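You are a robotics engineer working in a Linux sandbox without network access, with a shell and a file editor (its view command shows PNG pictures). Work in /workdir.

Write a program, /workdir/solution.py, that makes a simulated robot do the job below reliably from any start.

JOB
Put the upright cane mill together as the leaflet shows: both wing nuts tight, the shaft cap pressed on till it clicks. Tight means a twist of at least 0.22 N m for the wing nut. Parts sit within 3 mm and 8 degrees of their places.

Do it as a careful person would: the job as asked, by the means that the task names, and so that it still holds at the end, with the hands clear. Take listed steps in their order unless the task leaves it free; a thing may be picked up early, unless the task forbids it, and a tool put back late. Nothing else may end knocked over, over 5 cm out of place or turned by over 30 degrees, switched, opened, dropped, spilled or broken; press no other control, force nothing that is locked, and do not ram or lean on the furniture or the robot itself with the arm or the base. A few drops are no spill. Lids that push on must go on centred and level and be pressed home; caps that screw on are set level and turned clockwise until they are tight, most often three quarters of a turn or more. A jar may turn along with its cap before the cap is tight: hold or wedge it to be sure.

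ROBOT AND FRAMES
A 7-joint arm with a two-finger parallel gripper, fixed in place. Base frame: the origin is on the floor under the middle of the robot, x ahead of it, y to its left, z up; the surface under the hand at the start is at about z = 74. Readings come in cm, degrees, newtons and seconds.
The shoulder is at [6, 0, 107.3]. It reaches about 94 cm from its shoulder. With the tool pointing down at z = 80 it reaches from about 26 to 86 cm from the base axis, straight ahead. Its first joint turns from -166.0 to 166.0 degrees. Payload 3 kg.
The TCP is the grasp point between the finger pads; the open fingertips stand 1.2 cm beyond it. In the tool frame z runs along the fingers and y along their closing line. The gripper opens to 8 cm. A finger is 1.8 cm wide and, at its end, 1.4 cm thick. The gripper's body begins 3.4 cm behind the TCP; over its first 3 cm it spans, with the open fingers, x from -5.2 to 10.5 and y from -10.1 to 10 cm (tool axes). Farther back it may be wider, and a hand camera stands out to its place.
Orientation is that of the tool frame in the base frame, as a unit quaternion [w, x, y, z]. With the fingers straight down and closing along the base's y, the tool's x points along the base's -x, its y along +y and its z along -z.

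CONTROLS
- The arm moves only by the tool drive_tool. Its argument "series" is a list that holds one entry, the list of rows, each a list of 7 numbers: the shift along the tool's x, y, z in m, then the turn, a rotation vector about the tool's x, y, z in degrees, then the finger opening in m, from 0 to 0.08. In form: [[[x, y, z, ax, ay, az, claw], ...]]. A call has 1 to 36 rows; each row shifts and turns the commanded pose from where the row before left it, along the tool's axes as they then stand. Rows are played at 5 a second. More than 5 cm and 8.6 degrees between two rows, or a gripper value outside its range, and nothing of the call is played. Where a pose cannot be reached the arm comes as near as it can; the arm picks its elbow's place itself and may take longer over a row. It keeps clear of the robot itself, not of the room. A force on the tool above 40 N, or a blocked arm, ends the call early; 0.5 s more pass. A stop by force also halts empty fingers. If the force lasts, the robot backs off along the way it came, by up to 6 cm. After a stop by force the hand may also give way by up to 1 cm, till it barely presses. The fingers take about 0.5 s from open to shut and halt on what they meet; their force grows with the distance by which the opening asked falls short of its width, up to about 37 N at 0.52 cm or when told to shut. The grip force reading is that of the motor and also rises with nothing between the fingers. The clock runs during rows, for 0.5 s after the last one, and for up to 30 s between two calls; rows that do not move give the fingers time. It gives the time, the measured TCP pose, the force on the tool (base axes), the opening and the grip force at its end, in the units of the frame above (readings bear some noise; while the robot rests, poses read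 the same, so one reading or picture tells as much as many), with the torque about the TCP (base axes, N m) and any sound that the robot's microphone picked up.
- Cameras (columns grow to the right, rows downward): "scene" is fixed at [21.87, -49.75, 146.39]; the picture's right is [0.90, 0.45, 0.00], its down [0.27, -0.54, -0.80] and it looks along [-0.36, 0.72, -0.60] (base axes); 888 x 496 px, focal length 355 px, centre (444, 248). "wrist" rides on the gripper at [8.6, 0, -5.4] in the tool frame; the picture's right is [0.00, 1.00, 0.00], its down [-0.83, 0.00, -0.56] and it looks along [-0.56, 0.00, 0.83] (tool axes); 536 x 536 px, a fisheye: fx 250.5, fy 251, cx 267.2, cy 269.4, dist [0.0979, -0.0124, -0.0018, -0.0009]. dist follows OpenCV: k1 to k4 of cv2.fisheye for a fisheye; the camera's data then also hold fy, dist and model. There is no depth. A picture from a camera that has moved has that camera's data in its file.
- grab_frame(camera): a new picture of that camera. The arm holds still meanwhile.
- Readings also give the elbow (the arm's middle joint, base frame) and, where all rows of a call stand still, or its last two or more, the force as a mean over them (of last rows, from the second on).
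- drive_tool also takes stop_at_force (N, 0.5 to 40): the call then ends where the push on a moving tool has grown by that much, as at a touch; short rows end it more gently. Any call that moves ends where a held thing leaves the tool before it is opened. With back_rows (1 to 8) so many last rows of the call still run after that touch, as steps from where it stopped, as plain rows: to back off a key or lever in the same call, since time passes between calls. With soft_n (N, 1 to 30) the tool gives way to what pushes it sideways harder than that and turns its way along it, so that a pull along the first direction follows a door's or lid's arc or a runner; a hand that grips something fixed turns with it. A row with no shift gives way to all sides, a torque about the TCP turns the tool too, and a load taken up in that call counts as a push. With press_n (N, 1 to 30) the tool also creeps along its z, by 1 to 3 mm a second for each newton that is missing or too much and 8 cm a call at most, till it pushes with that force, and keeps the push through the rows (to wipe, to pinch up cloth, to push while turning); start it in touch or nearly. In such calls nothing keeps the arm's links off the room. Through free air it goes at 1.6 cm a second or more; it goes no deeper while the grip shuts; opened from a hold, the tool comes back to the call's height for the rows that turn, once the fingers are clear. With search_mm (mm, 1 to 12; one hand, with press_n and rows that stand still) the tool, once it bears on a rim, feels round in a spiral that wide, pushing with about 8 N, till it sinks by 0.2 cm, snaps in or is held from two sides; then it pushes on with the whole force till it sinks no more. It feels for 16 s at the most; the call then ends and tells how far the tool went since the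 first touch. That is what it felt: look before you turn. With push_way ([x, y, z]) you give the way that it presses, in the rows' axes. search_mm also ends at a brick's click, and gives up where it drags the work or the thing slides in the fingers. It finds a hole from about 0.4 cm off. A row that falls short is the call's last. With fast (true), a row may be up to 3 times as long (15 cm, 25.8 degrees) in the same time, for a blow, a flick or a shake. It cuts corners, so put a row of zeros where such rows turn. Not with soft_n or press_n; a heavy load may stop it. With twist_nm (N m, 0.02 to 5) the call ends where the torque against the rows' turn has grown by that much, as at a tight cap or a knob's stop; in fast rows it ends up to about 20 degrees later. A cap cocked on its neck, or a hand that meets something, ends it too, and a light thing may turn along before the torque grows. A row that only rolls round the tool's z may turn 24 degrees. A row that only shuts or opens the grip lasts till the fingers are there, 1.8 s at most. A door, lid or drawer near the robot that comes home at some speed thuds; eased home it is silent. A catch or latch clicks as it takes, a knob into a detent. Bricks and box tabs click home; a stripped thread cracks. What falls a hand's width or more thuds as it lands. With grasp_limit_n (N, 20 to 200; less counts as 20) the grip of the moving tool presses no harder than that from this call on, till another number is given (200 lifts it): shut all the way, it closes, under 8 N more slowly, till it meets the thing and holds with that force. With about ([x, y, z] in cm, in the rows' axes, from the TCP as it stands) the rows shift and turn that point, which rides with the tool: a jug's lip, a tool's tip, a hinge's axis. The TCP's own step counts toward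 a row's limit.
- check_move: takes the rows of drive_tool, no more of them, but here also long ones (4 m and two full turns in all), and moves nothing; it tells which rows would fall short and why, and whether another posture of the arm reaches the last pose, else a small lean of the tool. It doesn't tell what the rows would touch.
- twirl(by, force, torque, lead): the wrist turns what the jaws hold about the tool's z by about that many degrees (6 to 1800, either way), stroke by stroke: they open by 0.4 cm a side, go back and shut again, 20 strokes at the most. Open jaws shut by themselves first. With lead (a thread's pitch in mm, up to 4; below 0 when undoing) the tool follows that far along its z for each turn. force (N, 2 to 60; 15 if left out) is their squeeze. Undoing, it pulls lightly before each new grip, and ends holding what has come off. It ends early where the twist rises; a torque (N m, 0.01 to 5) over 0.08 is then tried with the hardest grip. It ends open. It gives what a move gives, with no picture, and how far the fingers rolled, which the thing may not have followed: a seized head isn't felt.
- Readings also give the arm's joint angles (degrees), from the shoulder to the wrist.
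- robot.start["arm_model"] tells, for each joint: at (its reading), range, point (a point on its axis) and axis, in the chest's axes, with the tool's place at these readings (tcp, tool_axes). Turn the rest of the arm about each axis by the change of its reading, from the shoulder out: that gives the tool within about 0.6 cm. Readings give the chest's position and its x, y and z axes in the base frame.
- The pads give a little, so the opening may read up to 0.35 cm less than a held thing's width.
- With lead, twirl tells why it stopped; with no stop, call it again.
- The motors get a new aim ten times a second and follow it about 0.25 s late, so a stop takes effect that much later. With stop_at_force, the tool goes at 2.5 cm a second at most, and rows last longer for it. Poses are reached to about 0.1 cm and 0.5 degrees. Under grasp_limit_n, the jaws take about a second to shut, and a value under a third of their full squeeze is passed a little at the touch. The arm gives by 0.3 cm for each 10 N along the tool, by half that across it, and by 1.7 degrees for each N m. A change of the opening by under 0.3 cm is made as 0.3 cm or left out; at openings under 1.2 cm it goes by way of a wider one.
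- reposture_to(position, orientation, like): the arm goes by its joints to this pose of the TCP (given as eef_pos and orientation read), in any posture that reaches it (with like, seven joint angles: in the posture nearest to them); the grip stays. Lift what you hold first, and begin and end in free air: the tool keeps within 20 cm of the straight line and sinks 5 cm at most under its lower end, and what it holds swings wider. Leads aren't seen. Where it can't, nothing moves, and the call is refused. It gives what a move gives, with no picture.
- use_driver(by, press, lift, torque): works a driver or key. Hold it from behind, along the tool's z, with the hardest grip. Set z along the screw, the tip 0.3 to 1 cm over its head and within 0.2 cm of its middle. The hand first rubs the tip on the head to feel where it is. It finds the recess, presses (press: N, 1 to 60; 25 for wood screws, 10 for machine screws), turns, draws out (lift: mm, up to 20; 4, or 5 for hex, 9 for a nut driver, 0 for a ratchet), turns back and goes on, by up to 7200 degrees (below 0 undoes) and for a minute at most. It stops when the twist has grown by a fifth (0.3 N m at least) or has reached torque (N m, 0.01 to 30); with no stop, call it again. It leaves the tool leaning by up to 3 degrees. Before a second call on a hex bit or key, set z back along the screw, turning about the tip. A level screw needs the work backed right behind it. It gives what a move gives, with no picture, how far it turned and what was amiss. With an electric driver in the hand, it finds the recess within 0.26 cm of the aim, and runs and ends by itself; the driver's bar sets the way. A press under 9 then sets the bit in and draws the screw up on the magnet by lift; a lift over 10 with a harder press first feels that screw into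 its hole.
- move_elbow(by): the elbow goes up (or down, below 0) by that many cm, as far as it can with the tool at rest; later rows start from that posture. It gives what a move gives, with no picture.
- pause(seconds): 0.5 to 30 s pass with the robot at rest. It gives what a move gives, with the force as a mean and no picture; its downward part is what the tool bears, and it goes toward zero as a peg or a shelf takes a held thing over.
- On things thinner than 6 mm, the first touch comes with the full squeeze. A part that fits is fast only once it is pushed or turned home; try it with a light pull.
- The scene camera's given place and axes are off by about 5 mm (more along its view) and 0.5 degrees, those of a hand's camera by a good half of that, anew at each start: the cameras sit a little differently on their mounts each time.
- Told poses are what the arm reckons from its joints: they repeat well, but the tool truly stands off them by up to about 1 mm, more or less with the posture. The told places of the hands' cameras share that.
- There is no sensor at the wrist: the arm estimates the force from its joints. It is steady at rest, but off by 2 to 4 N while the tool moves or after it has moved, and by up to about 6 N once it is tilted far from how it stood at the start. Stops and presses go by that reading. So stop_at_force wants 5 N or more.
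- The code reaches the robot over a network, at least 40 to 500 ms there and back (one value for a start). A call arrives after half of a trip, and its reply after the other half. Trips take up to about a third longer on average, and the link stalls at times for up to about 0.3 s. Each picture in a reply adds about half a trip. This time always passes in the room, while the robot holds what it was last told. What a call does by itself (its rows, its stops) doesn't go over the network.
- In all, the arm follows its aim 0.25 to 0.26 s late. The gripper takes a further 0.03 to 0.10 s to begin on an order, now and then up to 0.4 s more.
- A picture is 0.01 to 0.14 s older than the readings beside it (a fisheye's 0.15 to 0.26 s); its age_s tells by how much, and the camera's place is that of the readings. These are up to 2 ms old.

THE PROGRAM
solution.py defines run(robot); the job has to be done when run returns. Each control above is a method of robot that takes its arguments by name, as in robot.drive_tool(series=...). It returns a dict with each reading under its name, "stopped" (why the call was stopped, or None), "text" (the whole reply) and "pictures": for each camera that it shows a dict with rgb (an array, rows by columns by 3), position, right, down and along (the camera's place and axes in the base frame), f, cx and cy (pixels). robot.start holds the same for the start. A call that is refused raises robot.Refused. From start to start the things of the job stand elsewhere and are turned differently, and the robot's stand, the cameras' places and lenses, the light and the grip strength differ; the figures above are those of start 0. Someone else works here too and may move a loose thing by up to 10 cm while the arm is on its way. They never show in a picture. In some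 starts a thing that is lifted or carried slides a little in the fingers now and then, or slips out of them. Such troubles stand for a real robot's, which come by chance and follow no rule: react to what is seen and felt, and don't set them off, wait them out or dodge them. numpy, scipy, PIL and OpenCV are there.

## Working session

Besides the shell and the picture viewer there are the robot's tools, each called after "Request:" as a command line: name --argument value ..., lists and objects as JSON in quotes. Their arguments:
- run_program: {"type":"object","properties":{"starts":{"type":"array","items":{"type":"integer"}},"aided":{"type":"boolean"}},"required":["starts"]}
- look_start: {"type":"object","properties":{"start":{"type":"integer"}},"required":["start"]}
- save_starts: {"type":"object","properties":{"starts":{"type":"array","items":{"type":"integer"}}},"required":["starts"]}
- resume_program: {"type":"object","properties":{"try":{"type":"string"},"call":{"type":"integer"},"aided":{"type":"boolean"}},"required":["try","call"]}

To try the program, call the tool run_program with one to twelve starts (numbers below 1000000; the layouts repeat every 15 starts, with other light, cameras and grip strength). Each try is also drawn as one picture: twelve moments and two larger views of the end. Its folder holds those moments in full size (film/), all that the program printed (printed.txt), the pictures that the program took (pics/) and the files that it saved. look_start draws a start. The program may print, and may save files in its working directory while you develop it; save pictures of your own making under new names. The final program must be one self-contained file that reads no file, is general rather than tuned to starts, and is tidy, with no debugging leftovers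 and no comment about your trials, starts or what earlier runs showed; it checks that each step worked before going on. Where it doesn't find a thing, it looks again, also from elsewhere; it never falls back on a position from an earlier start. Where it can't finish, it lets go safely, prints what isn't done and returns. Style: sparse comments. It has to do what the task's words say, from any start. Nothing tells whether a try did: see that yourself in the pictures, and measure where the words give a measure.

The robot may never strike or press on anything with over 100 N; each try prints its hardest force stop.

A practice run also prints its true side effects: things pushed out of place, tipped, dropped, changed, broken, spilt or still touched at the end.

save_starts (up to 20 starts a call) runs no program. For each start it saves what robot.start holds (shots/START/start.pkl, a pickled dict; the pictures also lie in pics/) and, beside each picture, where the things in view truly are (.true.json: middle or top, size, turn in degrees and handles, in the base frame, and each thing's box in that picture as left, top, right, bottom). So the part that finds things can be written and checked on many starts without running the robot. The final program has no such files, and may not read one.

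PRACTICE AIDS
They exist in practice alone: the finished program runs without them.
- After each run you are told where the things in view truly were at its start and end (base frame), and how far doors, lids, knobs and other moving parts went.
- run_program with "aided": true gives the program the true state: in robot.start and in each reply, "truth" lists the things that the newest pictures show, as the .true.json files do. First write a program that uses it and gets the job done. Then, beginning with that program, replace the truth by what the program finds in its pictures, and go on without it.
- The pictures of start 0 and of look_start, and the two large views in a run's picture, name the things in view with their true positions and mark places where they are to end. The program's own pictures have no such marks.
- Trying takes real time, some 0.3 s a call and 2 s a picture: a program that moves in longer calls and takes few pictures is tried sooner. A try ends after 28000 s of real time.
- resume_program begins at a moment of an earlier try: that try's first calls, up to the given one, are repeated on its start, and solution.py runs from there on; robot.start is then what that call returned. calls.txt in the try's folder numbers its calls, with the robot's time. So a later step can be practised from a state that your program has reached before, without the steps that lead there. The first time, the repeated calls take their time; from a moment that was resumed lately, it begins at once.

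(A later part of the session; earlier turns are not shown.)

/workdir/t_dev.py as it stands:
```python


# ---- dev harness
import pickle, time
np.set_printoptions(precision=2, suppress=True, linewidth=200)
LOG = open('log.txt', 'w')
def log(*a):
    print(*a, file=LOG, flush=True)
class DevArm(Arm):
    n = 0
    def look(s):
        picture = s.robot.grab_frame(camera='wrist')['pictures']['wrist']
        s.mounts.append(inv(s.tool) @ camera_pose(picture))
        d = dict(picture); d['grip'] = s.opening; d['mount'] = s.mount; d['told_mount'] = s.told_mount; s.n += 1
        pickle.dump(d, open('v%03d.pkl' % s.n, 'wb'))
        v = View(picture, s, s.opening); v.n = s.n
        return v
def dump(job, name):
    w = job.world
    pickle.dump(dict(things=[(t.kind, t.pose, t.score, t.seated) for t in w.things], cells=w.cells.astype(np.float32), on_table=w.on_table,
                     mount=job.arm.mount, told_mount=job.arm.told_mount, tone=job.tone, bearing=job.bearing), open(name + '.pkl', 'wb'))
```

Request:
run_program --starts '[3,13]'

```text
start 3: the program ran to its end; ended at 119 s after 40 calls; force stops 0; side effects: none; picture: runs/025_start3/film.png
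truly, at the start (base frame, cm): bronze bush middle [43.8, 18.6, 75.1], turned 163.0 degrees; bronze bush middle [50.8, 9.7, 75.1], turned -57.0 degrees; bronze bush middle [50.0, 0.8, 75.1], turned 18.0 degrees; bronze bush middle [48.6, 44.2, 75.1], turned -47.0 degrees; bronze bush middle [67.1, 17.5, 75.1], turned 12.0 degrees; bronze bush middle [59.1, 12.1, 75.1], turned 156.0 degrees; short roller middle [47.9, 54.2, 80.5], turned 1.0 degrees; black gear middle [71.1, -1.3, 75.1], turned 125.0 degrees; long drive roller middle [27.5, 47.7, 82.7], turned -168.0 degrees; black gear middle [66.0, 33.2, 75.1], turned -2.0 degrees; short roller middle [33.3, 59.0, 80.5], turned 162.0 degrees; black gear middle [75.0, 12.2, 75.1], turned 133.0 degrees; green bridge plate middle [26.2, 27.4, 74.7], turned -48.0 degrees; red crank middle [10.2, 52.0, 81.4], turned -45.0 degrees; wing nut middle [76.6, 29.7, 74.7], turned 117.0 degrees; wing nut middle [62.0, 1.0, 74.7], turned 69.0 degrees
truly, at the end (base frame, cm): bronze bush middle [43.8, 18.6, 75.1], turned 163.0 degrees; bronze bush middle [50.8, 9.7, 75.1], turned -57.0 degrees; bronze bush middle [50.0, 0.8, 75.1], turned 18.0 degrees; bronze bush middle [48.6, 44.2, 75.1], turned -47.0 degrees; bronze bush middle [67.1, 17.5, 75.1], turned 12.0 degrees; bronze bush middle [59.1, 12.1, 75.1], turned 156.0 degrees; short roller middle [47.9, 54.2, 80.5], turned 1.0 degrees; black gear middle [71.1, -1.3, 75.1], turned 125.0 degrees; long drive roller middle [27.5, 47.7, 82.7], turned -168.0 degrees; black gear middle [66.0, 33.2, 75.1], turned -2.0 degrees; short roller middle [33.3, 59.0, 80.5], turned 162.0 degrees; black gear middle [75.0, 12.2, 75.1], turned 133.0 degrees; green bridge plate middle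 [26.2, 27.4, 74.7], turned -48.0 degrees; red crank middle [10.2, 52.0, 81.4], turned -45.0 degrees; wing nut middle [76.6, 29.7, 74.7], turned 117.0 degrees; wing nut middle [62.0, 1.0, 74.7], turned 69.0 degrees
20 pictures 20 things cpu 38

start 13: the program ran to its end; ended at 66 s after 21 calls; force stops 0; side effects: none; picture: runs/025_start13/film.png
truly, at the start (base frame, cm): bronze bush middle [52.1, -16.2, 75.1], turned -73.0 degrees; bronze bush middle [51.2, -23.6, 75.1], turned -102.0 degrees; bronze bush middle [45.9, -14.5, 75.1], turned 96.0 degrees; bronze bush middle [40.7, -11.4, 75.1], turned 24.0 degrees; bronze bush middle [67.9, -18.8, 75.1], turned -134.0 degrees; bronze bush middle [60.0, -19.1, 75.1], turned 136.0 degrees; short roller middle [69.2, 60.3, 80.5], turned -112.0 degrees; black gear middle [80.2, -19.2, 75.1], turned 131.0 degrees; long drive roller middle [78.1, 15.2, 79.5], turned -112.0 degrees; black gear middle [69.6, -11.9, 75.1], turned -178.0 degrees; short roller middle [69.8, 51.2, 80.5], turned 69.0 degrees; black gear middle [52.0, -1.5, 75.1], turned 47.0 degrees; green bridge plate middle [44.3, 19.3, 74.7], turned -115.0 degrees; red crank middle [47.2, 47.2, 81.4], turned -86.0 degrees; wing nut middle [62.0, -3.5, 74.7], turned -88.0 degrees; wing nut middle [40.8, -24.5, 74.7], turned 82.0 degrees
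truly, at the end (base frame, cm): bronze bush middle [52.1, -16.2, 75.1], turned -73.0 degrees; bronze bush middle [51.2, -23.6, 75.1], turned -102.0 degrees; bronze bush middle [45.9, -14.5, 75.1], turned 96.0 degrees; bronze bush middle [40.7, -11.4, 75.1], turned 24.0 degrees; bronze bush middle [67.9, -18.8, 75.1], turned -134.0 degrees; bronze bush middle [60.0, -19.1, 75.1], turned 136.0 degrees; short roller middle [69.2, 60.3, 80.5], turned -112.0 degrees; black gear middle [80.2, -19.2, 75.1], turned 131.0 degrees; long drive roller middle [78.1, 15.2, 79.5], turned -112.0 degrees; black gear middle [69.6, -11.9, 75.1], turned -178.0 degrees; short roller middle [69.8, 51.2, 80.5], turned 69.0 degrees; black gear middle [52.0, -1.5, 75.1], turned 47.0 degrees; green bridge plate middle [44.3, 19.3, 74.7], turned -115.0 degrees; red crank middle [47.2, 47.2, 81.4], turned -86.0 degrees; wing nut middle [62.0, -3.5, 74.7], turned -88.0 degrees; wing nut middle [40.8, -24.5, 74.7], turned 82.0 degrees
10 pictures 20 things cpu 27
```

Request:
run_program --starts '[2,7,8,10,14]'

```text
start 2: the program ran to its end; ended at 84 s after 25 calls; force stops 0; side effects: none; picture: runs/026_start2/film.png
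truly, at the start (base frame, cm): bronze bush middle [52.2, -52.2, 75.1], turned -150.0 degrees; bronze bush middle [55.0, -24.3, 75.1], turned 143.0 degrees; bronze bush middle [38.9, -74.3, 75.1], turned 35.0 degrees; bronze bush middle [34.7, -49.0, 75.1], turned 22.0 degrees; bronze bush middle [15.1, -55.7, 75.1], turned -94.0 degrees; bronze bush middle [23.3, -52.4, 75.1], turned 0.0 degrees; short roller middle [86.2, -26.9, 80.5], turned 59.0 degrees; black gear middle [40.5, -42.3, 75.1], turned 115.0 degrees; long drive roller middle [80.0, -32.8, 76.4], turned 16.0 degrees; black gear middle [69.1, -40.6, 75.1], turned -59.0 degrees; short roller middle [63.8, -0.5, 80.5], turned -127.0 degrees; black gear middle [35.8, -61.9, 75.1], turned 144.0 degrees; green bridge plate middle [40.3, -27.2, 74.7], turned -130.0 degrees; red crank middle [74.7, -2.6, 81.4], turned -136.0 degrees; wing nut middle [53.6, -59.1, 74.7], turned -137.0 degrees; wing nut middle [50.5, -70.1, 74.7], turned -138.0 degrees
truly, at the end (base frame, cm): bronze bush middle [52.2, -52.2, 75.1], turned -150.0 degrees; bronze bush middle [55.0, -24.3, 75.1], turned 143.0 degrees; bronze bush middle [38.9, -74.3, 75.1], turned 35.0 degrees; bronze bush middle [34.7, -49.0, 75.1], turned 22.0 degrees; bronze bush middle [15.1, -55.7, 75.1], turned -94.0 degrees; bronze bush middle [23.3, -52.4, 75.1], turned 0.0 degrees; short roller middle [86.2, -26.9, 80.5], turned 59.0 degrees; black gear middle [40.5, -42.3, 75.1], turned 115.0 degrees; long drive roller middle [80.0, -32.8, 76.4], turned 16.0 degrees; black gear middle [69.1, -40.6, 75.1], turned -59.0 degrees; short roller middle [63.8, -0.5, 80.5], turned -127.0 degrees; black gear middle [35.8, -61.9, 75.1], turned 144.0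 degrees; green bridge plate middle [40.3, -27.2, 74.7], turned -130.0 degrees; red crank middle [74.7, -2.6, 81.4], turned -136.0 degrees; wing nut middle [53.6, -59.1, 74.7], turned -137.0 degrees; wing nut middle [50.5, -70.1, 74.7], turned -138.0 degrees
12 pictures 20 things cpu 33

start 7: the program ran to its end; ended at 116 s after 40 calls; force stops 0; side effects: none; picture: runs/026_start7/film.png
truly, at the start (base frame, cm): bronze bush middle [37.7, -12.4, 75.1], turned 85.0 degrees; bronze bush middle [55.0, -35.2, 75.1], turned -15.0 degrees; bronze bush middle [62.3, -27.5, 75.1], turned 110.0 degrees; bronze bush middle [45.7, 0.3, 75.1], turned -78.0 degrees; bronze bush middle [50.7, 10.0, 75.1], turned 8.0 degrees; bronze bush middle [71.8, -30.3, 75.1], turned -9.0 degrees; short roller middle [47.3, 18.6, 80.5], turned -17.0 degrees; black gear middle [50.1, -10.4, 75.1], turned -119.0 degrees; long drive roller middle [66.6, 58.4, 82.6], turned -65.0 degrees; black gear middle [69.8, -14.6, 75.1], turned 104.0 degrees; short roller middle [67.9, 50.9, 76.4], turned -89.0 degrees; black gear middle [38.0, -5.2, 75.1], turned -60.0 degrees; green bridge plate middle [37.5, 15.8, 74.7], turned -84.0 degrees; red crank middle [42.1, 47.1, 81.4], turned -89.0 degrees; wing nut middle [34.9, -19.0, 74.7], turned -172.0 degrees; wing nut middle [63.4, -3.3, 74.7], turned 164.0 degrees
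truly, at the end (base frame, cm): bronze bush middle [37.7, -12.4, 75.1], turned 85.0 degrees; bronze bush middle [55.0, -35.2, 75.1], turned -15.0 degrees; bronze bush middle [62.3, -27.5, 75.1], turned 110.0 degrees; bronze bush middle [45.7, 0.3, 75.1], turned -78.0 degrees; bronze bush middle [50.7, 10.0, 75.1], turned 8.0 degrees; bronze bush middle [71.8, -30.3, 75.1], turned -9.0 degrees; short roller middle [47.3, 18.6, 80.5], turned -17.0 degrees; black gear middle [50.1, -10.4, 75.1], turned -119.0 degrees; black gear middle [69.8, -14.6, 75.1], turned 104.0 degrees; short roller middle [67.9, 50.9, 76.4], turned -89.0 degrees; black gear middle [38.0, -5.2, 75.1], turned -60.0 degrees; green bridge plate middle [37.5, 15.8, 74.7], turned -84.0 degrees; red crank middle [42.1, 47.1, 81.4], turned -89.0 degrees; wing nut middle [34.9, -19.0, 74.7], turned -172.0 degrees; wing nut middle [63.4, -3.3, 74.7], turned 164.0 degrees; black shaft cap middle [62.6, -9.4, 75.0], turned 52.0 degrees
20 pictures 20 things cpu 44

start 8: the program ran to its end; ended at 75 s after 24 calls; force stops 0; side effects: none; picture: runs/026_start8/film.png
truly, at the start (base frame, cm): bronze bush middle [40.8, 0.5, 75.1], turned 173.0 degrees; bronze bush middle [41.1, -23.4, 75.1], turned -28.0 degrees; bronze bush middle [74.6, -26.3, 75.1], turned 12.0 degrees; bronze bush middle [48.1, -33.1, 75.1], turned 124.0 degrees; bronze bush middle [48.8, -19.1, 75.1], turned -122.0 degrees; bronze bush middle [58.1, -14.8, 75.1], turned 180.0 degrees; short roller middle [76.3, 34.1, 80.5], turned -68.0 degrees; black gear middle [49.0, -11.0, 75.1], turned -146.0 degrees; long drive roller middle [39.6, 19.0, 82.6], turned -111.0 degrees; black gear middle [68.3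, -4.9, 75.1], turned -19.0 degrees; short roller middle [72.6, 19.9, 80.5], turned -12.0 degrees; black gear middle [59.1, -6.5, 75.1], turned -126.0 degrees; green bridge plate middle [48.6, 8.9, 74.7], turned 91.0 degrees; red crank middle [45.7, 46.2, 81.4], turned -93.0 degrees; wing nut middle [68.7, 10.0, 74.7], turned 7.0 degrees; wing nut middle [79.2, -11.4, 74.7], turned -87.0 degrees
truly, at the end (base frame, cm): bronze bush middle [40.8, 0.5, 75.1], turned 173.0 degrees; bronze bush middle [41.1, -23.4, 75.1], turned -28.0 degrees; bronze bush middle [74.6, -26.3, 75.1], turned 12.0 degrees; bronze bush middle [48.1, -33.1, 75.1], turned 124.0 degrees; bronze bush middle [48.8, -19.1, 75.1], turned -122.0 degrees; bronze bush middle [58.1, -14.8, 75.1], turned 180.0 degrees; short roller middle [76.3, 34.1, 80.5], turned -68.0 degrees; black gear middle [49.0, -11.0, 75.1], turned -146.0 degrees; long drive roller middle [39.6, 19.0, 82.6], turned -111.0 degrees; black gear middle [68.3, -4.9, 75.1], turned -19.0 degrees; short roller middle [72.6, 19.9, 80.5], turned -12.0 degrees; black gear middle [59.1, -6.5, 75.1], turned -126.0 degrees; green bridge plate middle [48.6, 8.9, 74.7], turned 91.0 degrees; red crank middle [45.7, 46.2, 81.4], turned -93.0 degrees; wing nut middle [68.7, 10.0, 74.7], turned 7.0 degrees; wing nut middle [79.2, -11.4, 74.7], turned -87.0 degrees
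12 pictures 20 things cpu 33

start 10: the program ran to its end; ended at 137 s after 44 calls; force stops 0; side effects: none; picture: runs/026_start10/film.png
truly, at the start (base frame, cm): bronze bush middle [51.8, 24.5, 75.1], turned 110.0 degrees; bronze bush middle [47.1, 16.5, 75.1], turned -125.0 degrees; bronze bush middle [60.7, 9.3, 75.1], turned -138.0 degrees; bronze bush middle [51.9, 3.9, 75.1], turned 18.0 degrees; bronze bush middle [60.6, 47.0, 75.1], turned 105.0 degrees; bronze bush middle [60.3, 16.9, 75.1], turned 98.0 degrees; short roller middle [29.6, 72.2, 80.5], turned -81.0 degrees; black gear middle [80.0, 36.6, 75.1], turned 142.0 degrees; long drive roller middle [19.8, 42.0, 82.6], turned -137.0 degrees; black gear middle [57.9, 28.2, 75.1], turned -59.0 degrees; short roller middle [27.3, 77.0, 76.4], turned 125.0 degrees; black gear middle [68.2, 13.3, 75.1], turned -114.0 degrees; green bridge plate middle [33.3, 31.0, 74.7], turned 107.0 degrees; red crank middle [10.1, 56.9, 81.4], turned -53.0 degrees; wing nut middle [86.2, 24.6, 74.7], turned -84.0 degrees; wing nut middle [75.2, 9.9, 74.7], turned -172.0 degrees
truly, at the end (base frame, cm): bronze bush middle [51.8, 24.5, 75.1], turned 110.0 degrees; bronze bush middle [47.1, 16.5, 75.1], turned -125.0 degrees; bronze bush middle [60.7, 9.3, 75.1], turned -138.0 degrees; bronze bush middle [51.9, 3.9, 75.1], turned 18.0 degrees; bronze bush middle [60.6, 47.0, 75.1], turned 105.0 degrees; bronze bush middle [60.3, 16.9, 75.1], turned 98.0 degrees; short roller middle [29.6, 72.2, 80.5], turned -81.0 degrees; black gear middle [80.0, 36.6, 75.1], turned 142.0 degrees; long drive roller middle [19.8, 42.0, 82.6], turned -137.0 degrees; black gear middle [57.9,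 28.2, 75.1], turned -59.0 degrees; short roller middle [27.3, 77.0, 76.4], turned 125.0 degrees; black gear middle [68.2, 13.3, 75.1], turned -114.0 degrees; green bridge plate middle [33.3, 31.0, 74.7], turned 107.0 degrees; red crank middle [10.1, 56.9, 81.4], turned -53.0 degrees; wing nut middle [86.2, 24.6, 74.7], turned -84.0 degrees; wing nut middle [75.2, 9.9, 74.7], turned -172.0 degrees
22 pictures 20 things cpu 40

start 14: the program ran to its end; ended at 129 s after 44 calls; force stops 0; side effects: none; picture: runs/026_start14/film.png
truly, at the start (base frame, cm): bronze bush middle [57.8, 6.8, 75.1], turned 27.0 degrees; bronze bush middle [48.3, 13.2, 75.1], turned -58.0 degrees; bronze bush middle [58.1, 39.8, 75.1], turned -31.0 degrees; bronze bush middle [60.9, 13.3, 75.1], turned 11.0 degrees; bronze bush middle [37.4, 22.2, 75.1], turned -97.0 degrees; bronze bush middle [76.8, 25.4, 75.1], turned 170.0 degrees; short roller middle [28.1, 41.5, 80.5], turned -17.0 degrees; black gear middle [61.2, 46.7, 75.1], turned -146.0 degrees; long drive roller middle [29.1, 56.7, 82.8], turned 169.0 degrees; black gear middle [59.8, 25.5, 75.1], turned 62.0 degrees; short roller middle [27.6, 81.9, 80.5], turned 123.0 degrees; black gear middle [85.5, 28.6, 75.1], turned -173.0 degrees; green bridge plate middle [9.8, 48.4, 74.7], turned 134.0 degrees; red crank middle [10.2, 59.1, 81.4], turned -45.0 degrees; wing nut middle [49.2, 58.8, 74.7], turned -178.0 degrees; wing nut middle [70.3, 19.9, 74.7], turned 67.0 degrees
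truly, at the end (base frame, cm): bronze bush middle [57.8, 6.8, 75.1], turned 27.0 degrees; bronze bush middle [48.3, 13.2, 75.1], turned -58.0 degrees; bronze bush middle [58.1, 39.8, 75.1], turned -31.0 degrees; bronze bush middle [60.9, 13.3, 75.1], turned 11.0 degrees; bronze bush middle [37.4, 22.2, 75.1], turned -97.0 degrees; bronze bush middle [76.8, 25.4, 75.1], turned 170.0 degrees; short roller middle [28.1, 41.5, 80.5], turned -17.0 degrees; black gear middle [61.2, 46.7, 75.1], turned -146.0 degrees; long drive roller middle [29.1, 56.7, 82.8], turned 169.0 degrees; black gear middle [59.8, 25.5, 75.1], turned 62.0 degrees; short roller middle [27.6, 81.9, 80.5], turned 123.0 degrees; black gear middle [85.5, 28.6, 75.1], turned -173.0 degrees; green bridge plate middle [9.8, 48.4, 74.7], turned 134.0 degrees; red crank middle [10.2, 59.1, 81.4], turned -45.0 degrees; wing nut middle [49.2, 58.8, 74.7], turned -178.0 degrees; wing nut middle [70.3, 19.9, 74.7], turned 67.0 degrees
22 pictures 20 things cpu 42
```

```bash
cd /workdir && ls && wc -l src/* && cat build.sh mk.sh
```

```text
both.sh
build.sh
core.py
dev.py
e1.py
e10.py
e11.py
e2.py
e3.py
e4.py
e5.py
e6.py
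e7.py
e8.py
e9.py
lib0.py
mk.sh
mount0.pkl
pics
runs
shots
solution.py
src
start0
sv.py
t1.py
t10.py
t2.py
t3.py
t4.py
t5.py
t6.py
t7.py
t8.py
t9.py
t_base.py
t_dev.py
t_nut.py
t_skill.py
tab.py
v
vis.py
  235 src/a_geom.py
  186 src/b_shapes.py
  185 src/c_vision.py
  248 src/d_find.py
  177 src/e_arm.py
  147 src/f_plan.py
   69 src/g_grasps.py
   90 src/h_world.py
  129 src/j_look.py
 1466 total
#!/bin/bash
cd /workdir; cat src/[a-y]_*.py > core.py
if [ -n "$1" ]; then cat core.py $1 > solution.py; else cat core.py src/z_run.py > solution.py; fi
#!/bin/bash
cd /workdir; cat src/[a-y]_*.py > core.py; cat core.py t_dev.py "$@" > solution.py; python3 -c "import ast;ast.parse(open('solution.py').read())"
```

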